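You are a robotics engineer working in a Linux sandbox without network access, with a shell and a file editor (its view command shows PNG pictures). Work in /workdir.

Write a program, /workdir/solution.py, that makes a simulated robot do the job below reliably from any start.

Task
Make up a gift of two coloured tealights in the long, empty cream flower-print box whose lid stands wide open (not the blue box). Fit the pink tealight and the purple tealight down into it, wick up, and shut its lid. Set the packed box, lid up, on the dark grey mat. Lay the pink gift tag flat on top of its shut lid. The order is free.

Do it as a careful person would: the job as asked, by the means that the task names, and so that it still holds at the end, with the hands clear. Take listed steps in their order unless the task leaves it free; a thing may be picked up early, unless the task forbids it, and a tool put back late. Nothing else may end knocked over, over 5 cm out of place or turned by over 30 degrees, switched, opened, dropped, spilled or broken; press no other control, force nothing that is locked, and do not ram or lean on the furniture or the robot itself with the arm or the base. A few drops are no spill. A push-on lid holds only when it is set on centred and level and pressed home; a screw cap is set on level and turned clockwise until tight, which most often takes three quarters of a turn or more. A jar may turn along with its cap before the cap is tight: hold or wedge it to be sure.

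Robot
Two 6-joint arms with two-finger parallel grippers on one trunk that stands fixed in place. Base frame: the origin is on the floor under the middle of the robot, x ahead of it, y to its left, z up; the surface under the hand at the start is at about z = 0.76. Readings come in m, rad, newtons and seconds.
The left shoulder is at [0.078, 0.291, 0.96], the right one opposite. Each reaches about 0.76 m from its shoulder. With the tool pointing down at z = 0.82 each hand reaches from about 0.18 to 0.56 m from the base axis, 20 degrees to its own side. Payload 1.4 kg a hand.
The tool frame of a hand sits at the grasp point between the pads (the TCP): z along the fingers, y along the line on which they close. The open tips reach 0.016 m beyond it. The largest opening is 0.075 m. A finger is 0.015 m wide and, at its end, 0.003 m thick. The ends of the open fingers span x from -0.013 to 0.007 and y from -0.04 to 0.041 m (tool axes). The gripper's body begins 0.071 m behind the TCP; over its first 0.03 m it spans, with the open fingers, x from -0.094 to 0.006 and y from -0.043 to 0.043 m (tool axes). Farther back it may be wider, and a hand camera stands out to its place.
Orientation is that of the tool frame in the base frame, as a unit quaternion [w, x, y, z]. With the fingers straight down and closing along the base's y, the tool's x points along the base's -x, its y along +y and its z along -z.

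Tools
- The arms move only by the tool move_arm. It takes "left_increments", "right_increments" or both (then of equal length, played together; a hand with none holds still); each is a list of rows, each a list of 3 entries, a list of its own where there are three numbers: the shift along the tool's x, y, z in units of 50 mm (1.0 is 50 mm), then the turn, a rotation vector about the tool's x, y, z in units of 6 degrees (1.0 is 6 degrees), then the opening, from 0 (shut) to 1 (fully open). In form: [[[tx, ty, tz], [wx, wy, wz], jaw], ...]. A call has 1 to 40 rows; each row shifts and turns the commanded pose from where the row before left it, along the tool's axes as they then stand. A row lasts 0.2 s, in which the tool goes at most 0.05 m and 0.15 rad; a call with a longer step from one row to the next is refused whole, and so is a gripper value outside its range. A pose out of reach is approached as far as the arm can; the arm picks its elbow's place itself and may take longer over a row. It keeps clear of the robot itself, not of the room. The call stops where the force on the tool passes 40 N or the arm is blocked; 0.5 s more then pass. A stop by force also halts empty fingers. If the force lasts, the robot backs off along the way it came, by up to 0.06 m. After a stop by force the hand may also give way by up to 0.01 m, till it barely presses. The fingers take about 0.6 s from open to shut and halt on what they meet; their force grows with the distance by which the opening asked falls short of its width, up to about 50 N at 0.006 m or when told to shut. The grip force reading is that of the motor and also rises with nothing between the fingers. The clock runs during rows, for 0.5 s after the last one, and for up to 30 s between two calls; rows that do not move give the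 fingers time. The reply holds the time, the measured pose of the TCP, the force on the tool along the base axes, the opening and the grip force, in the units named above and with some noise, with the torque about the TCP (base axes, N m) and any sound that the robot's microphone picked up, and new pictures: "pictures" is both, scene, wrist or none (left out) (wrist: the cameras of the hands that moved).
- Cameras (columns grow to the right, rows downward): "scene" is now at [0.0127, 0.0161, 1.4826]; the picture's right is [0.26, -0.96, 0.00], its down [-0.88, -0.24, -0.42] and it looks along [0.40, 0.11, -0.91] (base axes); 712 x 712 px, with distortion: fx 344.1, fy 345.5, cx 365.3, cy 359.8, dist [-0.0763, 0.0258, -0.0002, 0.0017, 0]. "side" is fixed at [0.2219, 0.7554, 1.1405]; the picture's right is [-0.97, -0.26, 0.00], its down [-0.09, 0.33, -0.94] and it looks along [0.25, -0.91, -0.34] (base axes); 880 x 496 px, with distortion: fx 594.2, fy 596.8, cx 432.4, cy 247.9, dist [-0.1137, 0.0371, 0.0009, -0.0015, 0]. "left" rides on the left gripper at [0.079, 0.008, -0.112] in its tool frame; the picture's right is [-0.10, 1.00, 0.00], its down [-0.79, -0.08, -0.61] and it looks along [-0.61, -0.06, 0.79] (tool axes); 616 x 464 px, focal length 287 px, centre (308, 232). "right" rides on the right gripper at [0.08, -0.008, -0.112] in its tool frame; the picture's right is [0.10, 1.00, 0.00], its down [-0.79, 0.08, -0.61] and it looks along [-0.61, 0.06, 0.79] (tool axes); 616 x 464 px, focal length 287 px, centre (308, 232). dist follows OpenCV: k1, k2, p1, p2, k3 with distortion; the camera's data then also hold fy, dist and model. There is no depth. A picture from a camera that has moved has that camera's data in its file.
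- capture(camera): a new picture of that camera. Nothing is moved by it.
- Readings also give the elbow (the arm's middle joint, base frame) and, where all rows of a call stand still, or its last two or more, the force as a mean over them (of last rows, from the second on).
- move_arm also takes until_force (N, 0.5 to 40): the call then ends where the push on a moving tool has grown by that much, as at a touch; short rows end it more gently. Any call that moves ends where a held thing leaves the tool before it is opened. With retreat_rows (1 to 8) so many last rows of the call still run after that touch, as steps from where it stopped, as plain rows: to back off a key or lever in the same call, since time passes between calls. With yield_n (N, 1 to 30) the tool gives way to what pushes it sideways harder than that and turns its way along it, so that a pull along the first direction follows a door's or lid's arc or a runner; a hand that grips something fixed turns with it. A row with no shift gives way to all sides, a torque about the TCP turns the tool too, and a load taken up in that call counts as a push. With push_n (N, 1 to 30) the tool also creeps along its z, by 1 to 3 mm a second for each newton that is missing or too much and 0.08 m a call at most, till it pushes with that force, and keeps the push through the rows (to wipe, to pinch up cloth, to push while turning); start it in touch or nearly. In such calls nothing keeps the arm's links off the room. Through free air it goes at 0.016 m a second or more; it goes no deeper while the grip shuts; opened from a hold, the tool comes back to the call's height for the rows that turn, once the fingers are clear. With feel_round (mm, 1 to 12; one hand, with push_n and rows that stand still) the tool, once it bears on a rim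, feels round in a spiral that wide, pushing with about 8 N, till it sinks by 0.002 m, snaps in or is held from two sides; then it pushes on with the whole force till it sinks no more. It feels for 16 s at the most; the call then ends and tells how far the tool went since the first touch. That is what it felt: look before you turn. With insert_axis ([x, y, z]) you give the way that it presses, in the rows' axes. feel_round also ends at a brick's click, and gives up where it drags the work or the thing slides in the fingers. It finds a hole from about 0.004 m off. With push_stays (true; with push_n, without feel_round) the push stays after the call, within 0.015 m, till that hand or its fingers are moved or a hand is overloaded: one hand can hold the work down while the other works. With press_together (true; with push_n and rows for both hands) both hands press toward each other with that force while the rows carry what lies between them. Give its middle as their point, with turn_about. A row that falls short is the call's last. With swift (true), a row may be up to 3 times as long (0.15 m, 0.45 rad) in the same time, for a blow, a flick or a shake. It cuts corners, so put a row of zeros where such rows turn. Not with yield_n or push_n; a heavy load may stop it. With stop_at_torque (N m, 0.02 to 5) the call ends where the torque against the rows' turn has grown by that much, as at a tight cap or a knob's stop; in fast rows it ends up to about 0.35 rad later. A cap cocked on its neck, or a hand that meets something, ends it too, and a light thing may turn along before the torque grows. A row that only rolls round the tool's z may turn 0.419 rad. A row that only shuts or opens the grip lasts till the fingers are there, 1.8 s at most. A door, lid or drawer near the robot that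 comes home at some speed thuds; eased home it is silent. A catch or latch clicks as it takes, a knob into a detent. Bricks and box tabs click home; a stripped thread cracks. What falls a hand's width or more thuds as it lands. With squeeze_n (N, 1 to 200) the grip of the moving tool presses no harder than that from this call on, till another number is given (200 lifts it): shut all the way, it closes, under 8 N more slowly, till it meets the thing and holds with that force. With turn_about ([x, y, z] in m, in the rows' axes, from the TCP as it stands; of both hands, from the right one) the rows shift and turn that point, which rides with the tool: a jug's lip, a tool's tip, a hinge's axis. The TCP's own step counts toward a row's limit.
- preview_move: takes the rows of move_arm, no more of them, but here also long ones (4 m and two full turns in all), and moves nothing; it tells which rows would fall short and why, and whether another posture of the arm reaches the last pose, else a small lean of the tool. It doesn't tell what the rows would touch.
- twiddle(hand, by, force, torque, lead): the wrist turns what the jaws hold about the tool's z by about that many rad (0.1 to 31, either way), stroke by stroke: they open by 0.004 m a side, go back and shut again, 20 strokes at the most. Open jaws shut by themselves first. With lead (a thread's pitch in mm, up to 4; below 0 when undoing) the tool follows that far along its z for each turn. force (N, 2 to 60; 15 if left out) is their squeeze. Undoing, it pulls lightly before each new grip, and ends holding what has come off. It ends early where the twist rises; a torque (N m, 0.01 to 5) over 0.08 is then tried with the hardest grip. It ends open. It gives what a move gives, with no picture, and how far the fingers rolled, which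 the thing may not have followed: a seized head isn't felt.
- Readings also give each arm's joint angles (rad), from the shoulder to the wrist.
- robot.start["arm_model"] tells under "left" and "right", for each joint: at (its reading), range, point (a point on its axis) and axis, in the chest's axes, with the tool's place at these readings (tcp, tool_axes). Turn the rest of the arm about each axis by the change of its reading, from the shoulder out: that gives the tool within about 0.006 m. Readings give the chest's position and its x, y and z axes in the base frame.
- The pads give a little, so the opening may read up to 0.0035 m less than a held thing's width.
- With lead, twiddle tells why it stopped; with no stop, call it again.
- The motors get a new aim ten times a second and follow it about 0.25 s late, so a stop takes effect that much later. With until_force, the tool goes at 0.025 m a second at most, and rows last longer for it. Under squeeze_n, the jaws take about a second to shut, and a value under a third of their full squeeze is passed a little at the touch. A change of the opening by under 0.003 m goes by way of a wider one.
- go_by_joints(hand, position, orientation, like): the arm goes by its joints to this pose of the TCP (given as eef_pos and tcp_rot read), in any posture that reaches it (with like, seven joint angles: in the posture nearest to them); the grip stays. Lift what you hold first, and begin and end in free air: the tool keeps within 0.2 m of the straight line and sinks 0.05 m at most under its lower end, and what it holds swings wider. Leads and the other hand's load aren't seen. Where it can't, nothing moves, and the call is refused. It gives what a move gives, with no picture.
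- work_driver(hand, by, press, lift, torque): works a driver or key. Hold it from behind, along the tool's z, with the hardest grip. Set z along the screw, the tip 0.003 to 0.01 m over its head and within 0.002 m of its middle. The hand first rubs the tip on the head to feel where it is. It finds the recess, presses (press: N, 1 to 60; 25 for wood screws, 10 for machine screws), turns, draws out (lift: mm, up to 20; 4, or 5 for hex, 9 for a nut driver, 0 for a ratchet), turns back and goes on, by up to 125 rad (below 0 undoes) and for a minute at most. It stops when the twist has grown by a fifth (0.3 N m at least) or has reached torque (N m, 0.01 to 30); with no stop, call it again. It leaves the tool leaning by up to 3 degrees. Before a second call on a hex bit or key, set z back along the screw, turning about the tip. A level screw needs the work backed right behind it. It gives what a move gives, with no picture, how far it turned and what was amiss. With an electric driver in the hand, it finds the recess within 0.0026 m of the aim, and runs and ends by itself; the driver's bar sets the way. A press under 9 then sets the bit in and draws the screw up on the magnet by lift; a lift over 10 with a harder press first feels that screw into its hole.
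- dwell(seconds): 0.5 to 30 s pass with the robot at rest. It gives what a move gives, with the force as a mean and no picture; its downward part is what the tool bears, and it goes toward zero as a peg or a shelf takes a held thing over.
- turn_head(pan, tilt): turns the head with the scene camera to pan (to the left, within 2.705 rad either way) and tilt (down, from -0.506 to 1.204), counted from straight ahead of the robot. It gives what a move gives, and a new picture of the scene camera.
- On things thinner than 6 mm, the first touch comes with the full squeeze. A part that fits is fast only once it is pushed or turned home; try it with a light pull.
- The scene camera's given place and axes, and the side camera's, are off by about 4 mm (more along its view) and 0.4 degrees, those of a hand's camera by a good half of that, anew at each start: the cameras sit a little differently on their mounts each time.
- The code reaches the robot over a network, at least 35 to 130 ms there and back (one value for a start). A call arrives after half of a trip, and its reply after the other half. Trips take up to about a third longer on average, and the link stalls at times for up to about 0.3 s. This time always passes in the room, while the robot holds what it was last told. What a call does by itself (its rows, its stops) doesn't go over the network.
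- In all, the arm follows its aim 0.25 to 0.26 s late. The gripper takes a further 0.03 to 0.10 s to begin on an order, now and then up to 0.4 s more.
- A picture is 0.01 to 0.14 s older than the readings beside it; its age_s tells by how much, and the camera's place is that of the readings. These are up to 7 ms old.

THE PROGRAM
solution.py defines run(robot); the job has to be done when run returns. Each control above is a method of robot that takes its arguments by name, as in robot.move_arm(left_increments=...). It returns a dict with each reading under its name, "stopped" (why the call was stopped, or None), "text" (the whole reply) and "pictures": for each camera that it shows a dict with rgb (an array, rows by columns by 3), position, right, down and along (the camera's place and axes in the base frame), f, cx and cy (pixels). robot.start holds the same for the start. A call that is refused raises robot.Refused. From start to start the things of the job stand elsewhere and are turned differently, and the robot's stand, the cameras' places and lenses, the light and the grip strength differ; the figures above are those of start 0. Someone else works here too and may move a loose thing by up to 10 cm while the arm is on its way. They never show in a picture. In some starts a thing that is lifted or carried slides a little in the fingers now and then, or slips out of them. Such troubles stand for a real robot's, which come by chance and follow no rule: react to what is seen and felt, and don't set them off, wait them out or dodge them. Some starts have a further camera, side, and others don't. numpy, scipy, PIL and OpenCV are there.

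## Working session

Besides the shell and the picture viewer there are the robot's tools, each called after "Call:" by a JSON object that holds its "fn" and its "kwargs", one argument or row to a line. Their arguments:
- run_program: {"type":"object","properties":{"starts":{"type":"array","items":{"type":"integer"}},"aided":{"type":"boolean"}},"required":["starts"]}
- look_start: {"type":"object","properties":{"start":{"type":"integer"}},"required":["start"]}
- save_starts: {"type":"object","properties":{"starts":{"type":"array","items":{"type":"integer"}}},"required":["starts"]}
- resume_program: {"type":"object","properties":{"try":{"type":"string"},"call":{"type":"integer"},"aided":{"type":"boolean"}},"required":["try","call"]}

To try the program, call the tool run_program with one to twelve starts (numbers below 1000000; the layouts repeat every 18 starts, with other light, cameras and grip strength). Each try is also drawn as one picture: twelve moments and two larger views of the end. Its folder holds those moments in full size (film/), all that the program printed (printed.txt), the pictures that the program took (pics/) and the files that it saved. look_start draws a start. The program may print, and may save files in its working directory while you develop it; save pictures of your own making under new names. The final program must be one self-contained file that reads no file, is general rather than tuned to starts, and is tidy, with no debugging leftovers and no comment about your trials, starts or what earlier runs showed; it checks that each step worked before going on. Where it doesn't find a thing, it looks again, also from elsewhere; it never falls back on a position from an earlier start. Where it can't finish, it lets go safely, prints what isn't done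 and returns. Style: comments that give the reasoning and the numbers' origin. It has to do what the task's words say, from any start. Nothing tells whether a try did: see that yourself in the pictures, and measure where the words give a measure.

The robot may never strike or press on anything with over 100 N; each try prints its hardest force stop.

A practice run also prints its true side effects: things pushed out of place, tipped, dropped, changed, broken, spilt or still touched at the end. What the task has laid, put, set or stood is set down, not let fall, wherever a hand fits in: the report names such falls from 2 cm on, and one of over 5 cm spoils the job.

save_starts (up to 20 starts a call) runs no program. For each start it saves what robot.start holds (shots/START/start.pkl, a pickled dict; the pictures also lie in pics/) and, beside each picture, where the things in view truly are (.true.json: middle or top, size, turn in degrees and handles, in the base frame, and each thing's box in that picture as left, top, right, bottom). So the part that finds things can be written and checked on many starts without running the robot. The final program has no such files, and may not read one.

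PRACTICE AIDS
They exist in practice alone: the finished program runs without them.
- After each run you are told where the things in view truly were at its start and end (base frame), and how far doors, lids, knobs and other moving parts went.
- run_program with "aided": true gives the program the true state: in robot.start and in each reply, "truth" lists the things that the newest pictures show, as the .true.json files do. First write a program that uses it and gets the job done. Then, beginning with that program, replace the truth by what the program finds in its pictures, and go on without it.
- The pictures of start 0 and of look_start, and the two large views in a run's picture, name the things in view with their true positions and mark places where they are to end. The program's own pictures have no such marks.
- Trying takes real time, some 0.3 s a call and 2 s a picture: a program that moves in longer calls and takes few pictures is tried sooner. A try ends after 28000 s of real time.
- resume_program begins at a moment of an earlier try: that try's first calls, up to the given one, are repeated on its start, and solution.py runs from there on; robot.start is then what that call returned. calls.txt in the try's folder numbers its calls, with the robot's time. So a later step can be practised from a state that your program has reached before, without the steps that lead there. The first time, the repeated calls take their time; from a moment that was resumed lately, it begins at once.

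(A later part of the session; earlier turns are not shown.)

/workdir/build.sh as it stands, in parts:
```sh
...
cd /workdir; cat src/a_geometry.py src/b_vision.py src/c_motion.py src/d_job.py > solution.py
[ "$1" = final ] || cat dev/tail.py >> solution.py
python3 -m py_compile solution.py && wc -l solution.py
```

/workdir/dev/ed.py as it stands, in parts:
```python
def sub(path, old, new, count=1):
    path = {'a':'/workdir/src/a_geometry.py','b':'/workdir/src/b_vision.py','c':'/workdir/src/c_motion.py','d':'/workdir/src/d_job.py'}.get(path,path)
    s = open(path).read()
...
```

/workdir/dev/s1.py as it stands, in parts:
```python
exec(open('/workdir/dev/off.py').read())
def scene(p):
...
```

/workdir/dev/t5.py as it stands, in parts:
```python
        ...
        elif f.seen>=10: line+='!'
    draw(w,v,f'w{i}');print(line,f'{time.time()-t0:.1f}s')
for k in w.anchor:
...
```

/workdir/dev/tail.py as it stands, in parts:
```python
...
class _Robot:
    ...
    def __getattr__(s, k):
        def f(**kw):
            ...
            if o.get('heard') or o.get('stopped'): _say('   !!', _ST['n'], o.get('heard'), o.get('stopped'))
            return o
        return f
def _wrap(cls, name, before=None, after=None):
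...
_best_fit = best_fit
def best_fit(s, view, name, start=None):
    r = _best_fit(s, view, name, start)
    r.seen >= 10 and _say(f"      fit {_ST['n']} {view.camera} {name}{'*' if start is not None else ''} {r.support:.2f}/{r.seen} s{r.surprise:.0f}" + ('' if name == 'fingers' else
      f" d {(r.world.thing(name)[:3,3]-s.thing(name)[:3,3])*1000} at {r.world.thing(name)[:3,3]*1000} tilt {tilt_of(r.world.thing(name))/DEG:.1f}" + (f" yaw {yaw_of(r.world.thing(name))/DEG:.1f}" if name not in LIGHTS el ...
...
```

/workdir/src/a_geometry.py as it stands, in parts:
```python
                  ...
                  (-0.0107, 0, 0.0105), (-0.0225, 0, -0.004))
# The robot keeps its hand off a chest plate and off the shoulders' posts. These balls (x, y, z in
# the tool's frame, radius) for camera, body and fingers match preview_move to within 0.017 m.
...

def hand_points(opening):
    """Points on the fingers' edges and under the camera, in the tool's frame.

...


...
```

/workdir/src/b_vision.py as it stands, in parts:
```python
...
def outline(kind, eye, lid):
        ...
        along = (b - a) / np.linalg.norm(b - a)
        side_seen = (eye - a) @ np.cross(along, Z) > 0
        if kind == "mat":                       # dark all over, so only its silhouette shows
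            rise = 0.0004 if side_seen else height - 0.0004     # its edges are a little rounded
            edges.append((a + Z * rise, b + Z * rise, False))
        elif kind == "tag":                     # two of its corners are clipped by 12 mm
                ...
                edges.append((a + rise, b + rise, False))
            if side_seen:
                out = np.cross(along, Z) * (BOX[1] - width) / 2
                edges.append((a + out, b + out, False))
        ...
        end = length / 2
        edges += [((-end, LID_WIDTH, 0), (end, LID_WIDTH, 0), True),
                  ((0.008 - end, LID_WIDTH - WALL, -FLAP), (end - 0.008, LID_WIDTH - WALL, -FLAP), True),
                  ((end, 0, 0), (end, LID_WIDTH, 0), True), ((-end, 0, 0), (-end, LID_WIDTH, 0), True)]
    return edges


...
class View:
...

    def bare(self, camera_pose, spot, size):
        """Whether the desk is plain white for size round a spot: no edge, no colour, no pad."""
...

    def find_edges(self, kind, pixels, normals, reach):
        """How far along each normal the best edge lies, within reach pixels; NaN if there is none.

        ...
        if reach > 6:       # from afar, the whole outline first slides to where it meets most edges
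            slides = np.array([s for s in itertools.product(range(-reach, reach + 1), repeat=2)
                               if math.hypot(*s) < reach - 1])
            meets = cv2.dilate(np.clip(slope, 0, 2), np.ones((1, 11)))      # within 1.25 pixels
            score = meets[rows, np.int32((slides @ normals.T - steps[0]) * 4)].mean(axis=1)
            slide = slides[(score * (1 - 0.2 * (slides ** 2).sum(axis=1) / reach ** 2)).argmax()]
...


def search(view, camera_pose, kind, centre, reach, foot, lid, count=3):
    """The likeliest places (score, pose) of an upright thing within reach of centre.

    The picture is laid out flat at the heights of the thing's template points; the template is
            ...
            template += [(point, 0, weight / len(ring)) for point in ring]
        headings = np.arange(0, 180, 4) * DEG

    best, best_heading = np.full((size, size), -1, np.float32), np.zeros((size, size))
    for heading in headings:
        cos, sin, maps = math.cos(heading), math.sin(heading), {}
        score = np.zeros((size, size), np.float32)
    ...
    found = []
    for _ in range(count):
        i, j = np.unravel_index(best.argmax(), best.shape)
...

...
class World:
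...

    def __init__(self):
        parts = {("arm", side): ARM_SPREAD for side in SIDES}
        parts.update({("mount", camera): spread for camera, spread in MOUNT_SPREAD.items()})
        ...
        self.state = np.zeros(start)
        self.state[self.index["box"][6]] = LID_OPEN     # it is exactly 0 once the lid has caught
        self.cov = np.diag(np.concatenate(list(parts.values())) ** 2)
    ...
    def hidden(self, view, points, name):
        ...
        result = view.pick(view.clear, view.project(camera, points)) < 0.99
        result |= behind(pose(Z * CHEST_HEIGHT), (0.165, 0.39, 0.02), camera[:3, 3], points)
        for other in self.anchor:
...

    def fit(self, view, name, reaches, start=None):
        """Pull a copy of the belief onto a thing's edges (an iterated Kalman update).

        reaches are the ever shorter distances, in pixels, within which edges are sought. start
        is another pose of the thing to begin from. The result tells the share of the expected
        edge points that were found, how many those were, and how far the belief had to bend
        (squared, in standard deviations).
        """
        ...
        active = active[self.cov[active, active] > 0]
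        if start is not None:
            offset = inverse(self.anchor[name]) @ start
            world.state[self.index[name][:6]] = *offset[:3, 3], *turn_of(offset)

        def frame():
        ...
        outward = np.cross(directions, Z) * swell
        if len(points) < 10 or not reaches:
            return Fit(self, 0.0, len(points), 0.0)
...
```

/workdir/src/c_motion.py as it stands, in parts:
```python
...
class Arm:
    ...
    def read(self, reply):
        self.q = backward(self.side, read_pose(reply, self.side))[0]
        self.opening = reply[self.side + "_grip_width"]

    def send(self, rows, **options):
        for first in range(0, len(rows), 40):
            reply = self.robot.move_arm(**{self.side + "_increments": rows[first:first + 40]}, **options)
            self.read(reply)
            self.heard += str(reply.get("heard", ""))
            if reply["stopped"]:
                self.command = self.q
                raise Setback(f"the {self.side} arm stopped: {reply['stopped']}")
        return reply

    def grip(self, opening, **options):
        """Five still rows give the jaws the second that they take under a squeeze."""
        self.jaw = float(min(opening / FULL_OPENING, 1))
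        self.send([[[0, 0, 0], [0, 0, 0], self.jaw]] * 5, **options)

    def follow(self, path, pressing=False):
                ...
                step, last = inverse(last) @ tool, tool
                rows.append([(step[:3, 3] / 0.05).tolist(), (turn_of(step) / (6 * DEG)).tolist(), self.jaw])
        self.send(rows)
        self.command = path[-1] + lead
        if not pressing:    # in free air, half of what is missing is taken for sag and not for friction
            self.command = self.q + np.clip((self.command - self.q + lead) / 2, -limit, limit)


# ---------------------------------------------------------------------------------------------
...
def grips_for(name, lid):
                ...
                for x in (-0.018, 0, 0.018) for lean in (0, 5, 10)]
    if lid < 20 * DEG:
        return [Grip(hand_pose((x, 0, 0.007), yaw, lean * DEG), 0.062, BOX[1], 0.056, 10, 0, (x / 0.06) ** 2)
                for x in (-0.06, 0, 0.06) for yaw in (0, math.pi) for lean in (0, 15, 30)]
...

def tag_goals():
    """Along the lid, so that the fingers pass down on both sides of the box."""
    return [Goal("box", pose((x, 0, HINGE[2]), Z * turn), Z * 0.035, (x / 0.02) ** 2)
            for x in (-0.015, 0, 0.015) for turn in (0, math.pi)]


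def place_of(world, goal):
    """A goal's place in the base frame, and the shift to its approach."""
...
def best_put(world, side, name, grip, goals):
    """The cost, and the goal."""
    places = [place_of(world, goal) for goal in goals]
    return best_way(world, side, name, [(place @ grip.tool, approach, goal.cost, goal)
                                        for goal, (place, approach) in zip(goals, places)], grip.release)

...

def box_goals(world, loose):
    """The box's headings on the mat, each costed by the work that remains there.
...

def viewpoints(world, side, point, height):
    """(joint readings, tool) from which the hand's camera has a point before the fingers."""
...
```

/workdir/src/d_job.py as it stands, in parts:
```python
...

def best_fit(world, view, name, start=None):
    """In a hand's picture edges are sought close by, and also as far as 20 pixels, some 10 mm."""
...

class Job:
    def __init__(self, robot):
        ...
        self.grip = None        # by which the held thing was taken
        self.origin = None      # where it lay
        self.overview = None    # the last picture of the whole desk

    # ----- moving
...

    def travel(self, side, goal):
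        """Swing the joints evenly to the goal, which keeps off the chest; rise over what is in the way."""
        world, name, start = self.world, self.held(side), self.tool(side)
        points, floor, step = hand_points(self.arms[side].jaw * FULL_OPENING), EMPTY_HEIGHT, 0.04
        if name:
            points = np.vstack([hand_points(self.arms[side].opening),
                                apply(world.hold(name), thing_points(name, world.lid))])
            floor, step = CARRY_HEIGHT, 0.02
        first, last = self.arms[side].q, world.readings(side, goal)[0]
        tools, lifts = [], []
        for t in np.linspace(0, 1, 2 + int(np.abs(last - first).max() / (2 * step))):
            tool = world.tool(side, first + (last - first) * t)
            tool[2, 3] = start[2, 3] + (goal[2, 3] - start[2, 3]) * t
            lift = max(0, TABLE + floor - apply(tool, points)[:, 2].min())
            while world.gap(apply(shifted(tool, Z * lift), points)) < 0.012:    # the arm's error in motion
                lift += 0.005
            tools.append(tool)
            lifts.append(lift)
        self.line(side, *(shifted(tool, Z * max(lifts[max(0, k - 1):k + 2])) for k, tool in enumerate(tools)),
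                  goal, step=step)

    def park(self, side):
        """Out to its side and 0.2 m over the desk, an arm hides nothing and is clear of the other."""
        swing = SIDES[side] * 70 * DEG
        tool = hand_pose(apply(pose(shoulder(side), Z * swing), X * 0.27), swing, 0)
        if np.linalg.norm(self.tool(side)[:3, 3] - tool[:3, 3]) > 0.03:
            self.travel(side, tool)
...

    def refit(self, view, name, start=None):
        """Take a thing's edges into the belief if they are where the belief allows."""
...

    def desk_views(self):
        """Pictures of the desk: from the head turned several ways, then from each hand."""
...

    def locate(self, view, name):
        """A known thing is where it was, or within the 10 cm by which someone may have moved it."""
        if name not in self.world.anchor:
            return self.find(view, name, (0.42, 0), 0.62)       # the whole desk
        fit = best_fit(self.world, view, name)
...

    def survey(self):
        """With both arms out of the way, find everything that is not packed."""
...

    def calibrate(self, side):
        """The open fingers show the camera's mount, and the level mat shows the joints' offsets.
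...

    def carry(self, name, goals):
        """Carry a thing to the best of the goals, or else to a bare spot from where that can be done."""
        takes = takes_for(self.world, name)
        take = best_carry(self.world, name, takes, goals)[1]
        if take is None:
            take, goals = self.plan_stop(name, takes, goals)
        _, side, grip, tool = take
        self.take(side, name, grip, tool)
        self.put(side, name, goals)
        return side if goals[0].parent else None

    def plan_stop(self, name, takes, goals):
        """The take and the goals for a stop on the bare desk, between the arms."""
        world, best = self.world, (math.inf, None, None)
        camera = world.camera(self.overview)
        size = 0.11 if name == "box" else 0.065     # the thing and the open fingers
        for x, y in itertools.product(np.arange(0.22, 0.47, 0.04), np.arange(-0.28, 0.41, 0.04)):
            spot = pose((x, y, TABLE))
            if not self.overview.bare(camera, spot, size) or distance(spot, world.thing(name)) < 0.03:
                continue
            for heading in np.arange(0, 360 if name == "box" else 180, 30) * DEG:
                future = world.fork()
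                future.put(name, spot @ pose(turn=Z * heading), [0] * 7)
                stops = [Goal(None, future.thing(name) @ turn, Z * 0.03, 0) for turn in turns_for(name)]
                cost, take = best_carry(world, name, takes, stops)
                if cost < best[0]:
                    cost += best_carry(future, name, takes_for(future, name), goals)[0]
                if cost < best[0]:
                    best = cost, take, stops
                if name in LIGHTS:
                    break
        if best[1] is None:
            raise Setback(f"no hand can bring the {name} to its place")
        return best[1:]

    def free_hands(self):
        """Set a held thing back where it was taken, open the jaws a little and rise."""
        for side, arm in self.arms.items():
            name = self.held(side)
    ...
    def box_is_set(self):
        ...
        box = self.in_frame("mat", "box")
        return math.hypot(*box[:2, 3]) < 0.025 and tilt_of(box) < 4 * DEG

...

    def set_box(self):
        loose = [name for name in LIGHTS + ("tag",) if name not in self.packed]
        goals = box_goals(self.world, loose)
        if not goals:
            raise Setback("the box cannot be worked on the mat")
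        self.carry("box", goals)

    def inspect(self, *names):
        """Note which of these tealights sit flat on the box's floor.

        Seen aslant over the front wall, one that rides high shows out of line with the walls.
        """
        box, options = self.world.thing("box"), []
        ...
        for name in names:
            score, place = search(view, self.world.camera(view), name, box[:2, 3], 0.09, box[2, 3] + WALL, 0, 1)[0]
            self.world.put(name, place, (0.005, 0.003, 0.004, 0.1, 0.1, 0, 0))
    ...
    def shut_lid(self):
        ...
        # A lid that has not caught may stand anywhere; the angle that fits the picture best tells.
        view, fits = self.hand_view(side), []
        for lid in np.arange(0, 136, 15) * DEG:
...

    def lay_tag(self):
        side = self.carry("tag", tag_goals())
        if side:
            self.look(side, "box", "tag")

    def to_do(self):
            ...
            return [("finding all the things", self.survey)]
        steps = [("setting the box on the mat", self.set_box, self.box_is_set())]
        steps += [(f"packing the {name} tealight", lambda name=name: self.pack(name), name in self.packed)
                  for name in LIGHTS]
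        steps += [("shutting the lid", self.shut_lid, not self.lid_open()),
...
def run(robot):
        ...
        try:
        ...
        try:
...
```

```bash
cd /workdir && python3 - <<'E'
exec(open('/workdir/dev/ed.py').read())
# ---- geometry: the plate as a solid
sub('a','''# The robot keeps its hand off a chest plate''','''CHEST_PLATE = (0.163, 0.42, 0.86)   # its front, half width and top, from the pictures; it hangs low over the desk
# The robot keeps its hand off a chest plate''')
sub('a','''def hand_points(opening):''','''def plate_gap(points):
    """How far these points keep from the chest plate, which the robot minds only for its own parts."""
    x, y, z = np.transpose(points)
    return np.linalg.norm(np.maximum(np.column_stack([x, np.abs(y), z]) - CHEST_PLATE, 0), axis=1).min()


def hand_points(opening):''')
# ---- vision
sub('b','''        side_seen = (eye - a) @ np.cross(along, Z) > 0
        if kind == "mat":''','''        side_seen = (eye - a) @ np.cross(along, Z) > 0
        # A wall's foot counts where it shows 0.01 rad, or three pixels, apart from the rim.
        foot_seen = (eye - a) @ np.cross(along, Z) * height > 0.01 * (eye @ eye)
        if kind == "mat":''')
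sub('b','''            if side_seen:
                out =''','''            if foot_seen:
                out =''')
sub('b','''        edges += [((-end, LID_WIDTH, 0), (end, LID_WIDTH, 0), True),
                  ((0.008 - end, LID_WIDTH - WALL, -FLAP), (end - 0.008, LID_WIDTH - WALL, -FLAP), True),
                  ((end, 0, 0), (end, LID_WIDTH, 0), True), ((-end, 0, 0), (-end, LID_WIDTH, 0), True)]
''','''        edges += [((-end, LID_WIDTH, 0), (end, LID_WIDTH, 0), True),
                  ((end, 0, 0), (end, LID_WIDTH, 0), True), ((-end, 0, 0), (-end, LID_WIDTH, 0), True)]
        if apply(inverse(lid_frame(lid)), eye)[2] > -FLAP:      # else the flap is cream on cream
            edges.append(((0.008 - end, LID_WIDTH - WALL, -FLAP), (end - 0.008, LID_WIDTH - WALL, -FLAP), True))
''')
s=open('src/b_vision.py').read()
a=s.index('    def bare(self');b=s.index('    def find_edges(self')
s=s[:a]+'''    def room(self, camera_pose, points):
        """How far each point lies from whatever is not plain white desk: an edge, a colour, the pad."""
        step, corner = 0.003, np.array([0, -0.6])
        cells = corner + np.dstack(np.meshgrid(np.arange(250), np.arange(400))) * step
        pixels = self.project(camera_pose, np.dstack([cells, np.full(cells.shape[:2], TABLE)]))
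        bright, red, blue, clear = (cv2.blur(self.pick(plane, pixels), (2, 2))
                                    for plane in (self.bright, self.red, self.blue, self.clear))
        plain = (bright > -0.4) & (np.hypot(*np.gradient(bright)) < 0.03) & (np.hypot(red, blue) < 0.045)
        room = cv2.distanceTransform(np.uint8(plain & (clear > 0.99)), cv2.DIST_L2, 5) * step
        return self.pick(room, (points[..., :2] - corner) / step)

'''+s[b:]
open('src/b_vision.py','w').write(s)
sub('b','''            slides = np.array([s for s in itertools.product(range(-reach, reach + 1), repeat=2)
                               if math.hypot(*s) < reach - 1])
            meets = cv2.dilate(np.clip(slope, 0, 2), np.ones((1, 11)))      # within 1.25 pixels
''','''            slides = np.mgrid[-reach:reach, -reach:reach].reshape(2, -1).T
            slides = slides[np.hypot(*slides.T) < reach - 1]
            meets = np.clip(slope, 0, 2) * (self.pick(self.clear, lines[:, 3:-3]) if kind == "mat" else 1)
            meets = cv2.dilate(meets, np.ones((1, 11 + 2 * (reach // 8))))  # an outline so far off is also warped
''')
sub('b','''def search(view, camera_pose, kind, centre, reach, foot, lid, count=3):
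    """The likeliest places (score, pose) of an upright thing within reach of centre.
''','''def search(view, camera_pose, kind, centre, reach, foot, lid, heading=None):
    """The three likeliest places (score, pose) of an upright thing within reach of centre.

    If a heading is given, the thing is turned by 45 degrees from it at most.
''')
sub('b','''        headings = np.arange(0, 180, 4) * DEG

''','''        headings = np.arange(0, 180, 4) * DEG
    if heading is not None and kind in ("mat", "box"):
        headings = heading + np.arange(-45, 46, 3) * DEG

''')
sub('b','for _ in range(count):','for _ in range(3):')
sub('b','''        result |= behind(pose(Z * CHEST_HEIGHT), (0.165, 0.39, 0.02), camera[:3, 3], points)''',
'''        result |= behind(pose(Z * (CHEST_PLATE[2] - 0.03)), (*CHEST_PLATE[:2], 0.035), camera[:3, 3], points)''')
sub('b','''    def fit(self, view, name, reaches, start=None):''','''    def fit(self, view, name, reaches):''')
sub('b','''within which edges are sought. start
        is another pose of the thing to begin from. The result tells the share of the expected
        edge points that were found, how many those were, and how far the belief had to bend
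        (squared, in standard deviations).''','''within which edges are sought. The
        result tells the share of the expected edge points that were found, how many those were,
        and how far the belief had to bend (squared, in standard deviations).''')
sub('b','''        if start is not None:
            offset = inverse(self.anchor[name]) @ start
            world.state[self.index[name][:6]] = *offset[:3, 3], *turn_of(offset)
''','')
sub('b','if len(points) < 10 or not reaches:','if len(points) < 10:')

# ---- motion
sub('c','''        self.opening = reply[self.side + "_grip_width"]

    def send(self, rows, **options):
        for first in range(0, len(rows), 40):
            reply = self.robot.move_arm(**{self.side + "_increments": rows[first:first + 40]}, **options)
            self.read(reply)
            self.heard += str(reply.get("heard", ""))
            if reply["stopped"]:
                self.command = self.q
                raise Setback(f"the {self.side} arm stopped: {reply['stopped']}")
        return reply
''','''        self.opening = reply[self.side + "_grip_width"]

    def send(self, rows, aim=None, **options):
        """Friction and sag leave the tool up to 0.01 m from its aim; farther off, it is held up."""
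        reply = self.robot.move_arm(**{self.side + "_increments": rows}, **options)
        self.read(reply)
        self.heard += str(reply.get("heard", ""))
        miss = np.eye(4) if aim is None else inverse(aim) @ forward(self.side, self.q)
        if reply["stopped"] or np.linalg.norm(miss[:3, 3]) > 0.022 or np.linalg.norm(turn_of(miss)) > 6 * DEG:
            self.command = self.q
            if not reply["stopped"]:    # going to where it stands takes the strain off and resets the command
                self.robot.go_by_joints(hand=self.side, position=reply[self.side + "_eef_pos"],
                                        orientation=reply[self.side + "_tcp_rot"],
                                        like=reply[self.side + "_joint angles"])
            raise Setback(f"the {self.side} arm stopped: {reply['stopped'] or 'it fell short'}")
        return reply
''')
sub('c','''                rows.append([(step[:3, 3] / 0.05).tolist(), (turn_of(step) / (6 * DEG)).tolist(), self.jaw])
        self.send(rows)
''','''                rows.append([(step[:3, 3] / 0.05).tolist(), (turn_of(step) / (6 * DEG)).tolist(), self.jaw])
                if len(rows) == 40:
                    self.send(rows, last)
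                    rows = []
        if rows:
            self.send(rows, last)
''')
s=open('src/c_motion.py').read()
a=s.index('def box_goals(');b=s.index('def viewpoints(')
s=s[:a]+'''def mat_goals(offset):
    """Every heading on the mat, with the box's middle this much farther from the robot."""
    return lambda mat: [Goal("mat", inverse(mat) @ pose(mat[:3, 3] + (offset, 0, MAT[2]), Z * heading), Z * 0.03,
                             50 * offset) for heading in np.arange(0, 360, 15) * DEG]


def box_goals(world, goals, loose):
    """Those of the box's goals where the work that remains can be done, with its cost added.

    A loose thing that no one hand can both take and put needs a stop on the way, which counts
    as much as a very awkward pose.
    """
    free_takes = {name: takes_for(world, name) for name in loose}
    points, result = thing_points("box", world.lid and LID_STOP), []
    for goal in goals:
        future, place = world.fork(), place_of(world, goal)[0]
        future.forget("mat")
        if min(future.gap(apply(place, points), skip="box"), plate_gap(apply(place, points))) < 0.008:
            continue
        future = world.fork()
        future.put("box", place, [0] * 7)
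        cost = goal.cost + (best_lid_hand(future)[0] if world.lid else 0)
        for name in loose:
            if cost < math.inf:
                future.put("box", place, [0] * 7, lid=0 if name == "tag" else world.lid)
                places = tag_goals() if name == "tag" else light_goals((LANDING, -LANDING), [0])
                crowded = distance(world.thing(name), place) < 0.17     # the box may be in the way
                takes = takes_for(future, name) if crowded else free_takes[name]
                direct = best_carry(future, name, takes, places)[0]
                anyhow = [(4, side, grip, None) for side in SIDES for grip in grips_for(name, 0)[::2]]
                cost += direct if direct < math.inf else best_carry(future, name, anyhow, places)[0]
        if cost < math.inf:
            result.append(goal._replace(cost=cost))
    return result


'''+s[b:]
s=s.replace('''def mat_goals(offset):
    """Every heading on the mat, with the box's middle this much farther from the robot."""
    return lambda mat: [Goal("mat", inverse(mat) @ pose(mat[:3, 3] + (offset, 0, MAT[2]), Z * heading), Z * 0.03,
                             50 * offset) for heading in np.arange(0, 360, 15) * DEG]
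''','''def mat_goals(mat):
    """Every heading on the mat's middle, or up to 18 mm farther from the chest if that is near."""
    offsets = (0, 0.009, 0.018) if mat[0, 3] < CHEST_PLATE[0] + 0.11 else (0,)
    return [Goal("mat", inverse(mat) @ pose(mat[:3, 3] + (offset, 0, MAT[2]), Z * heading), Z * 0.03, 50 * offset)
            for offset in offsets for heading in np.arange(0, 360, 15) * DEG]
''')
open('src/c_motion.py','w').write(s)
sub('c','    if lid < 20 * DEG:\n','    if not lid:\n')
E
cat > dev/p1.py <<'E'
exec(open('/workdir/dev/off.py').read());exec(open('/workdir/src/c_motion.py').read())
def desc(w,n,c):
    if c[1] is None: return f'{n} NONE'
    cost,side,grip,tool=c[1];T=w.thing(n)@tool
    return f"{n} {c[0]:.1f} {side[0]} lean{math.degrees(math.acos(-grip.tool[2,2])):.0f}"
for s in map(int,sys.argv[1:]) if len(sys.argv)>1 else range(18):
  for shut in (0,1):
    T=truths(LAY[s]);w=World();t0=time.time()
    for k in THINGS:w.put(k,T[k],[0]*7,LID_OPEN if k=='box' else None)
    if shut: w.put('box',pose((0.34,0.15,TABLE),Z*2.4),[0]*7,0)
    G=box_goals(w,mat_goals(T['mat']),['tag'] if shut else ['pink','purple','tag']);c=best_carry(w,'box',takes_for(w,'box'),G)
    line=f'{s} goals {len(G)} '+desc(w,'box',c)
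    if c[1]:
        g=best_put(w,c[1][1],'box',c[1][2],G)[1];P=place_of(w,g)[0];line+=f" yaw {yaw_of(P)/DEG:.0f} off {distance(P,T['mat'])*1000:.0f} rest {g.cost:.1f}"
        w.put('box',P,[0]*7)
        for k in () if shut else LIGHTS:
            gs=light_goals((LANDING,-LANDING),[0]);c=best_carry(w,k,takes_for(w,k),gs);line+=' | '+desc(w,k,c)
        if not shut: c=best_lid_hand(w);line+=f' | lid {c[0]:.1f} {c[1]}'
        w.state[w.index['box'][6]]=0;line+=' | '+desc(w,'tag',best_carry(w,'tag',takes_for(w,'tag'),tag_goals()))
    print(line,f'{time.time()-t0:.1f}s')
    if G: break
E
python3 dev/p1.py
```

```text
0 goals 24 box 6.9 l lean15 yaw 180 off 0 rest 5.9 | pink 1.2 r lean20 | purple 1.1 l lean20 | lid 0.2 left | tag 3.0 r lean0 2.6s
1 goals 24 box 8.1 l lean20 yaw -135 off 0 rest 7.3 | pink 1.3 r lean20 | purple 1.2 l lean20 | lid 0.2 left | tag NONE 2.6s
2 goals 70 box 5.4 l lean20 yaw 135 off 0 rest 4.6 | pink 1.5 r lean20 | purple 1.2 l lean15 | lid 0.4 left | tag 1.2 r lean0 6.4s
3 goals 19 box 5.7 l lean15 yaw 180 off 18 rest 5.2 | pink 1.4 r lean20 | purple 1.3 l lean20 | lid 0.3 left | tag 0.9 r lean0 2.0s
4 goals 24 box 4.4 l lean15 yaw 165 off 0 rest 3.8 | pink 1.1 r lean15 | purple 1.2 l lean20 | lid 0.3 left | tag 1.1 r lean0 3.0s
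5 goals 18 box 4.8 l lean20 yaw -165 off 0 rest 3.9 | pink 1.3 r lean20 | purple 1.2 l lean20 | lid 0.3 left | tag 1.0 l lean0 2.0s
6 goals 24 box 5.1 l lean20 yaw -165 off 0 rest 4.2 | pink 1.3 r lean20 | purple 1.1 l lean20 | lid 0.3 left | tag 1.0 r lean0 2.1s
7 goals 24 box 5.0 l lean15 yaw -150 off 0 rest 4.3 | pink 1.2 r lean20 | purple 1.0 l lean20 | lid 0.3 left | tag 1.4 r lean0 2.3s
8 goals 0 box NONE 0.3s
8 goals 0 box NONE 0.3s
9 goals 24 box 4.8 l lean25 yaw -165 off 0 rest 3.8 | pink 1.2 r lean20 | purple 1.0 l lean20 | lid 0.3 right | tag 0.9 r lean0 2.1s
10 goals 24 box 4.6 l lean20 yaw -165 off 0 rest 4.0 | pink 1.2 r lean20 | purple 1.5 l lean30 | lid 0.3 left | tag 0.9 r lean0 1.9s
11 goals 23 box 4.5 l lean15 yaw 150 off 0 rest 3.9 | pink 1.3 r lean20 | purple 1.2 l lean15 | lid 0.3 left | tag 0.9 l lean0 2.9s
12 goals 24 box 4.7 l lean20 yaw -135 off 0 rest 3.9 | pink 1.1 r lean15 | purple 1.4 l lean25 | lid 0.2 left | tag 0.9 l lean0 2.1s
13 goals 24 box 5.0 r lean30 yaw -45 off 0 rest 3.7 | pink 1.2 r lean20 | purple 1.1 l lean15 | lid 0.3 left | tag 0.8 r lean0 2.3s
14 goals 24 box 6.3 l lean15 yaw -60 off 0 rest 5.2 | pink 1.3 r lean20 | purple 1.1 l lean20 | lid 0.2 left | tag 2.3 r lean0 2.7s
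15 goals 24 box 5.6 l lean20 yaw 165 off 0 rest 4.9 | pink 1.3 r lean20 | purple 1.7 l lean30 | lid 0.3 left | tag 1.4 r lean0 2.1s
16 goals 40 box 5.7 l lean15 yaw 165 off 9 rest 5.1 | pink 1.3 r lean20 | purple 1.3 l lean20 | lid 0.3 left | tag 1.5 r lean0 3.5s
17 goals 24 box 4.5 r lean20 yaw -15 off 0 rest 3.6 | pink 1.1 r lean20 | purple 1.3 l lean20 | lid 0.2 right | tag 0.8 r lean0 2.2s
```

```bash
cd /workdir && cat > dev/p3.py <<'E'
exec(open('/workdir/dev/off.py').read());exec(open('/workdir/src/c_motion.py').read())
T=truths(LAY[8]);w=World()
for k in THINGS:w.put(k,T[k],[0]*7,LID_OPEN if k=='box' else None)
w.put('box',pose((0.34,0.15,TABLE),Z*2.4),[0]*7,0)
for off in (0,0.009,0.018,0.025):
  for h in range(45,136,15):
    P=pose((T['mat'][0,3]+off,T['mat'][1,3],0.769),Z*h*DEG)
    pg=plate_gap(apply(P,thing_points('box',0)))
    if pg<0.005: continue
    c=min(best_put(w,sd,'box',g,[Goal(None,P,Z*0.03,0)])[0] for sd in SIDES for g in grips_for('box',0))
    f=w.fork();f.put('box',P,[0]*7)
    al=min(best_put(f,sd,'tag',g,tag_goals())[0] for sd in SIDES for g in grips_for('tag',0))
    cr=[Goal("box", pose((x, 0, HINGE[2]), Z * turn), Z * 0.035,0) for x in (-0.015,0,0.015) for turn in (90*DEG,-90*DEG)]
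    cr=[min(best_put(f,sd,'tag',g,cr)[0] for g in grips_for('tag',0)) for sd in SIDES]
    print(off,h,f'{pg*1000:.0f} box {c:.1f} along {al:.1f} cross',np.array(cr))
print([(f'{c:.1f}',s,g.tool[:3,3]) for c,s,g,t in takes_for(w,'tag')])
E
python3 dev/p3.py
```

```text
0 90 18 box inf along inf cross [inf inf]
0.009 75 8 box inf along inf cross [inf inf]
0.009 90 27 box inf along inf cross [inf inf]
0.009 105 8 box inf along inf cross [inf inf]
0.018 75 17 box 1.2 along inf cross [2.4 2.5]
0.018 90 36 box inf along inf cross [2.2 2.3]
0.018 105 17 box 1.2 along inf cross [2.3 2.4]
0.025 60 8 box 0.7 along 0.7 cross [2.2 2.4]
0.025 75 24 box 1.0 along 1.1 cross [2.2 2.3]
0.025 90 43 box inf along inf cross [2.1 2.2]
0.025 105 24 box 0.9 along 1.0 cross [2.2 2.2]
0.025 120 8 box 0.7 along 0.7 cross [2.2 2.3]
[('0.9', 'left', array([-0.,  0.,  0.])), ('1.2', 'left', array([-0.,  0.,  0.])), ('2.1', 'left', array([-0.,  0.,  0.])), ('0.3', 'left', array([-0.,  0.,  0.])), ('0.6', 'left', array([-0.,  0.,  0.])), ('1.4', 'left', array([-0.,  0.,  0.])), ('0.9', 'left', array([0., 0., 0.])), ('1.1', 'left', array([0., 0., 0.])), ('1.8', 'left', array([0., 0., 0.])), ('0.8', 'right', array([-0.,  0.,  0.])), ('1.1', 'right', array([-0.,  0.,  0.])), ('2.1', 'right', array([-0.,  0.,  0.])), ('0.3', 'right', array([-0.,  0.,  0.])), ('0.5', 'right', array([-0.,  0.,  0.])), ('1.4', 'right', array([-0.,  0.,  0.])), ('0.8', 'right', array([0., 0., 0.])), ('1.0', 'right', array([0., 0., 0.])), ('1.8', 'right', array([0., 0., 0.]))]
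```

```bash
cd /workdir && python3 - <<'E'
exec(open('/workdir/dev/ed.py').read())
def between_marks(path,a,b,new):
    path={'b':'src/b_vision.py','c':'src/c_motion.py','d':'src/d_job.py'}[path]
    s=open(path).read();i=s.index(a);j=s.index(b,i);open(path,'w').write(s[:i]+new+s[j:])
between_marks('c','def tag_goals','def place_of','''def tag_goals():
    """Best along the lid, with the fingers passing down on both sides of the box; else across it."""
    return [Goal("box", pose((x, 0, HINGE[2]), Z * turn * DEG), Z * 0.035, (x / 0.02) ** 2 + (turn % 180 > 0))
            for x in (-0.015, 0, 0.015) for turn in (0, 90, 180, 270)]


''')
sub('c','''    return [Goal("mat", inverse(mat) @ pose(mat[:3, 3] + (offset, 0, MAT[2]), Z * heading), Z * 0.03, 50 * offset)
            for offset''','''    return [Goal("mat", inverse(mat) @ pose(mat[:3, 3] + (offset, 0, MAT[2]), Z * heading),
                 (offset, 0, 0.03) @ mat[:3, :3], 50 * offset)
            for offset''')
between_marks('d','def best_fit','class Job','''def best_fit(world, view, name):
    """In a hand's picture edges are sought close by, and also as far off as the belief allows.

    That is at least 20 pixels, some 10 mm, and for the box no more: its edges are too easily confused.
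    """
    schedules = [(3, 2, 2, 1.5)]
    if view.q is not None:
        far = 20 if name in ("box", "fingers") else int(np.clip(3 * world.blur(view, name), 20, 90))
        schedules = [(6, 4, 3, 2.5), (far, 9, 5, 3, 2.5)]
    return best_of(world.fit(view, name, reaches) for reaches in schedules)


def best_of(fits):
    return max(fits, key=lambda fit: (is_good(fit), fit.support))


''')
sub('d','''        self.origin = None      # where it lay
''','''        self.origin = None      # where it lay
        self.bench = None       # where the open box was set down to be packed
''')
between_marks('d','    def travel','    def park','''    def travel(self, side, goal):
        """Swing the joints evenly to the goal; rise over what is in the way and swerve round the chest."""
        world, name, start = self.world, self.held(side), self.tool(side)
        points, floor, step = hand_points(self.arms[side].jaw * FULL_OPENING), EMPTY_HEIGHT, 0.04
        if name:
            points = np.vstack([hand_points(self.arms[side].opening),
                                apply(world.hold(name), thing_points(name, world.lid))])
            floor, step = CARRY_HEIGHT, 0.02
        first, last = self.arms[side].q, world.readings(side, goal)[0]
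        tools, detours = [], []
        for t in np.linspace(0, 1, 2 + int(np.abs(last - first).max() / (2 * step))):
            tool = world.tool(side, first + (last - first) * t)
            tool[2, 3] = start[2, 3] + (goal[2, 3] - start[2, 3]) * t
            detour = Z * max(0, TABLE + floor - apply(tool, points)[:, 2].min())
            for _ in range(40):     # 12 mm is the arm's error in motion
                there = shifted(tool, detour)
                cramped = min(plate_gap(apply(there, points)), body_gap(side, world.readings(side, there)[0])) < 0.012
                if not cramped and world.gap(apply(there, points)) > 0.012:
                    break
                detour = detour + (X if cramped else Z) * 0.005
            tools.append(tool)
            detours.append(detour)
        self.line(side, *(shifted(tool, np.max(detours[max(0, k - 1):k + 2], axis=0)) for k, tool in enumerate(tools)),
                  goal, step=step)

''')
between_marks('d','    def refit','    def desk_views','''    def believe(self, fit):
        """Take a thing's edges into the belief if they are where the belief allows."""
        if is_good(fit):
            self.world = fit.world
        return is_good(fit)

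    def refit(self, view, name):
        return self.believe(best_fit(self.world, view, name))

    def lid_fits(self, view, angles):
        """The box fitted with its lid starting from each of these angles, in degrees."""
        for angle in angles:
            world = self.world.fork()
            world.put("box", world.thing("box"), (0.004, 0.004, 0.0007, 0.005, 0.005, 0.05, 0.1), angle * DEG)
            yield best_fit(world, view, "box")

    def sightings(self, view, name, centre, reach, least, heading=None):
        """Fits at the places that a search proposes, each as if the thing had been put there anew."""
        camera = self.world.camera(view)
        foot = self.world.thing(name)[2, 3] if name in self.world.anchor else TABLE + PAD / 2
        for score, place in search(view, camera, name, centre, reach, foot, self.world.lid, heading):
            if score > least and min(distance(place, pose(shoulder(side))) for side in SIDES) < REACH:
                # The search took the height for granted, so slide along the ray to the right one.
                height, spread = self.support_height(name, place)
                place[:3, 3] += (place[:3, 3] - camera[:3, 3]) * (height - foot) / (foot - camera[2, 3])
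                tilt = 0.004 if name == "mat" else 0.03
                world = self.world.fork()
                world.put(name, place, (0.02, 0.02, spread, tilt, tilt, 0.2, 0.1))
                yield best_fit(world, view, name)

    def locate(self, view, name):
        """A known thing is where it was, or within the 10 cm by which someone may have moved it."""
        if name not in self.world.anchor:
            return any(map(self.believe, self.sightings(view, name, (0.42, 0), 0.62, LEAST_SCORE[name])))
        place, stay = self.world.thing(name), best_fit(self.world, view, name)
        fits = [stay._replace(support=stay.support + 0.15)]     # a new place must be clearly better
        if stay.support < 0.85 or not is_good(stay):
            # Mat and box may hide each other by half, and close by they have no rivals.
            least = LEAST_SCORE[name] * (0.55 if name in ("mat", "box") else 1)
            fits += self.sightings(view, name, place[:2, 3], 0.13, least, yaw_of(place))
        return self.believe(best_of(fits))

    def loosen(self, name, shift, foot=None):
        """Allow for what a touch may have done to a thing, which still lies level on its support."""
        place = self.world.thing(name)
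        place = pose((*place[:2, 3], place[2, 3] if foot is None else foot), Z * yaw_of(place))
        self.world.put(name, place, [shift, shift, 0.0007, 0.005, 0.005, shift / 0.08, 0.1])

    def see_held(self, view, name):
        """Between flat pads a thing can slide and pivot, but not move along their line."""
        hold, side = self.world.hold(name), self.world.holder[name]
        closing = np.abs(hold[1, :3])
        for slid in (1, 4):
            shift = slid * np.array([0.0015, 0.0015, 0.0025]) * (1 - closing) + 0.0005
            self.world.put(name, hold, [*shift, *(0.02 + slid * 0.06 * closing), 0.1], holder=side)
            if self.refit(view, name):
                return True
        return False

    def look(self, side, *wanted):
        """Update all that the hand's camera shows. A wanted thing must be there, and not have moved."""
        view, name = self.hand_view(side), self.held(side)
        if name and not self.see_held(view, name):
            raise Setback(f"the {name} is not seen in the hand")
        lying = [name for name in THINGS if name in self.world.anchor and self.world.holder[name] is None]
        for name in sorted(lying, key=lambda name: name in wanted):
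            before = self.world.thing(name)
            found = self.refit(view, name)
            if name in wanted and not found:        # a small shift, the arm's or its own, is simply followed
                self.loosen(name, 0.005)
                found = self.refit(view, name)
                if name == "box" and self.lid_open() and not found:
                    found = self.believe(best_of(self.lid_fits(view, range(75, 136, 15))))
            if name in wanted and not (found and distance(before, self.world.thing(name)) < 0.015):
                raise Setback(f"the {name} is not where it was")
        return view

''')
between_marks('d','''    def locate(self, view, name):
        """A known thing is where it was, or within the 10 cm by which someone may have moved it."""
        if name not in self.world.anchor:
            return self.find(''','    def survey','')
between_marks('d','    def carry','    def free_hands','''    def carry(self, name, goals):
        """Carry a thing to the best of the goals and tell by which hand; or to a stop on the way."""
        takes = takes_for(self.world, name)
        take = direct = best_carry(self.world, name, takes, goals)[1]
        if direct is None:
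            take, goals = self.plan_stop(name, takes, goals)
        _, side, grip, tool = take
        self.take(side, name, grip, tool)
        self.put(side, name, goals)
        return side if direct else None

    def bare_places(self, name):
        """Forty places on the bare desk, near the middle, with room for the fingers round the thing."""
        headings = [0] if name in LIGHTS else range(0, 360 if name == "box" else 180, 30)
        places = [pose((x, y, TABLE), Z * heading * DEG) for x in np.arange(0.24, 0.47, 0.04)
                  for y in np.arange(-0.28, 0.41, 0.04) for heading in headings]
        points = thing_points(name, self.world.lid)
        room = self.overview.room(self.world.camera(self.overview), np.array([apply(p, points) for p in places]))
        places = [place for place, least in zip(places, room.min(axis=1)) if least > 0.022]
        return sorted(places, key=lambda place: distance(place, pose((0.32, 0, 0))))[:40]

    def plan_stop(self, name, takes, goals):
        """The take and the goals for a stop from where a hand can bring the thing to its goals."""
        best = math.inf, None, None
        for place in self.bare_places(name):
            stops = [Goal(None, place @ turn, Z * 0.03, 0) for turn in turns_for(name)]
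            cost, take = best_carry(self.world, name, takes, stops)
            if cost < best[0]:
                future = self.world.fork()
                future.put(name, place, [0] * 7)
                cost += best_carry(future, name, takes_for(future, name), goals)[0]
            if cost < best[0]:
                best = cost, take, stops
        if best[1] is None:
            raise Setback(f"no hand can bring the {name} to its place")
        return best[1:]

''')
sub('d','return math.hypot(*box[:2, 3]) < 0.025 and','return math.hypot(*box[:2, 3]) < 0.03 and')
between_marks('d','    def set_box','    def inspect','''    def set_box(self):
        """On the mat; but where that is too near the chest for the work, the open box goes to the desk."""
        lights = [name for name in LIGHTS if name not in self.packed]
        goals = box_goals(self.world, mat_goals(self.world.thing("mat")), lights + ["tag"])
        if not goals and self.lid_open():
            goals = box_goals(self.world, [Goal(None, place, Z * 0.03, 0) for place in self.bare_places("box")], lights)
        if not goals:
            raise Setback("there is no place for the box where the hands can work")
        if self.carry("box", goals):
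            self.bench = self.world.thing("box")

''')
sub('d','box[2, 3] + WALL, 0, 1)[0]','box[2, 3] + WALL, 0)[0]')
between_marks('d','        view, fits = self.hand_view(side), []','    def lay_tag','''        angles = [0] if "click" in arm.heard else range(0, 136, 15)
        self.world = best_of(self.lid_fits(self.hand_view(side), angles)).world
        self.loosen("box", 0.002)

''')
sub('d','self.look(side, "box", "tag")','self.look(side, "tag")')
sub('d','''        steps = [("setting the box on the mat", self.set_box, self.box_is_set())]
''','''        at_hand = self.bench is not None and distance(self.bench, self.world.thing("box")) < 0.02
        steps = [("bringing the open box within reach", self.set_box, at_hand or not self.lid_open())]
''')
sub('d','''                  ("laying the tag''','''                  ("setting the box on the mat", self.set_box, self.box_is_set()),
                  ("laying the tag''')
sub('d','''            setbacks += 1
            if setbacks > 3:
                break
''','''            setbacks += 1
            if setbacks == 6:
                break
            if setbacks == 3:       # three in a row are no chance, so the belief is at fault
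                job.calibrated = False
''')
sub('d','''            job.free_hands()
            job.survey()
            if not job.calibrated:
                for side in SIDES:
''','''            job.free_hands()
            if not job.calibrated:
                job.world = World(job.world.lid)
            job.survey()
            if not job.calibrated:
                for side in SIDES:
''')
sub('b','    def __init__(self):\n        parts = {("arm"','    def __init__(self, lid=LID_OPEN):\n        parts = {("arm"')
sub('b','self.state[self.index["box"][6]] = LID_OPEN     #','self.state[self.index["box"][6]] = lid      #')
s=open('dev/tail.py').read()
s=s.replace("def best_fit(s, view, name, start=None):\n    r = _best_fit(s, view, name, start)","def best_fit(s, view, name):\n    r = _best_fit(s, view, name)").replace("{name}{'*' if start is not None else ''}","{name}")
s=s.replace("            return o\n","            for l in o.get('text', '').split('\\n'):\n                if not l.startswith(('left_', 'right_', 'chest', 't:', 'head', 'left joints', 'right joints', 'picture')) and l.strip(): _say('   TEXT', _ST['n'], l[:250])\n            return o\n")
open('dev/tail.py','w').write(s)
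E
./build.sh; python3 dev/p1.py 8 3 16
```

```text
1590 solution.py
8 goals 0 box NONE 0.3s
8 goals 6 box 9.4 l lean0 yaw 105 off 18 rest 6.9 | tag 6.1 l lean10 1.1s
3 goals 19 box 5.7 l lean15 yaw 180 off 18 rest 5.2 | pink 1.4 r lean20 | purple 1.3 l lean20 | lid 0.3 left | tag 0.9 r lean0 2.0s
16 goals 40 box 5.7 l lean15 yaw 165 off 9 rest 5.1 | pink 1.3 r lean20 | purple 1.3 l lean20 | lid 0.3 left | tag 1.5 r lean0 3.5s
```

```bash
cd /workdir && python3 - <<'E'
exec(open('/workdir/dev/ed.py').read())
sub('c','''    """The cost, and the goal."""
    places = [place_of(world, goal) for goal in goals]
    return best_way(world, side, name, [(place @ grip.tool, approach, goal.cost, goal)
                                        for goal, (place, approach) in zip(goals, places)], grip.release)''','''    """The cost, and the goal. Tips that sweep the desk may also touch what the thing is put on."""
    places = [place_of(world, goal) for goal in goals]
    return best_way(world, side, name, [(shifted(place @ grip.tool, Z * grip.press), approach, goal.cost, goal)
                                        for goal, (place, approach) in zip(goals, places)], grip.release)''')
sub('d','''                height, spread = self.support_height(name, place)
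                place[:3, 3] += (place[:3, 3] - camera[:3, 3]) * (height - foot) / (foot - camera[2, 3])
                tilt = 0.004 if name == "mat" else 0.03
                world = self.world.fork()
                world.put(name, place, (0.02, 0.02, spread, tilt, tilt, 0.2, 0.1))
                yield best_fit(world, view, name)
''','''                rise = self.support_height(name, place)[0] - foot
                place[:3, 3] += (place[:3, 3] - camera[:3, 3]) * rise / (foot - camera[2, 3])
                yield best_fit(self.supposing(name, place), view, name)
''')
sub('d','''    def sightings(self''','''    def supposing(self, name, place):
        """A copy of the belief in which a thing lies roughly at this place."""
        world, tilt = self.world.fork(), 0.004 if name == "mat" else 0.03
        height, spread = self.support_height(name, place)
        world.put(name, pose((*place[:2, 3], height), Z * yaw_of(place)), (0.02, 0.02, spread, tilt, tilt, 0.2, 0.1))
        return world

    def sightings(self''')
sub('d','''    def calibrate(self, side):''','''    def doubt(self):
        """Forget what was learnt of arms and cameras, and keep only roughly where the things are."""
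        old, self.world, self.calibrated = self.world, World(self.world.lid), False
        for name in THINGS:
            if name in old.anchor:
                self.world = self.supposing(name, old.thing(name))

    def calibrate(self, side):''')
sub('d','''            if not job.calibrated:
                job.world = World(job.world.lid)
''','''            if setbacks == 3:       # three in a row are no chance, so the belief is at fault
                job.doubt()
''')
sub('d','''            if setbacks == 3:       # three in a row are no chance, so the belief is at fault
                job.calibrated = False
''','')
sub('d','''                job.calibrated = True
                continue
''','''                job.calibrated = True
                job.survey()
''')
E
./build.sh; python3 dev/p1.py 8 0 4
```

```text
1599 solution.py
8 goals 0 box NONE 0.3s
8 goals 14 box 5.8 l lean0 yaw 105 off 18 rest 3.4 | tag 2.5 l lean0 0.9s
0 goals 24 box 6.9 l lean15 yaw 180 off 0 rest 6.0 | pink 1.2 r lean20 | purple 1.1 l lean20 | lid 0.2 left | tag 3.0 r lean0 2.4s
4 goals 24 box 4.4 l lean15 yaw 165 off 0 rest 3.7 | pink 1.1 r lean15 | purple 1.2 l lean20 | lid 0.3 left | tag 1.0 r lean0 3.2s
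```

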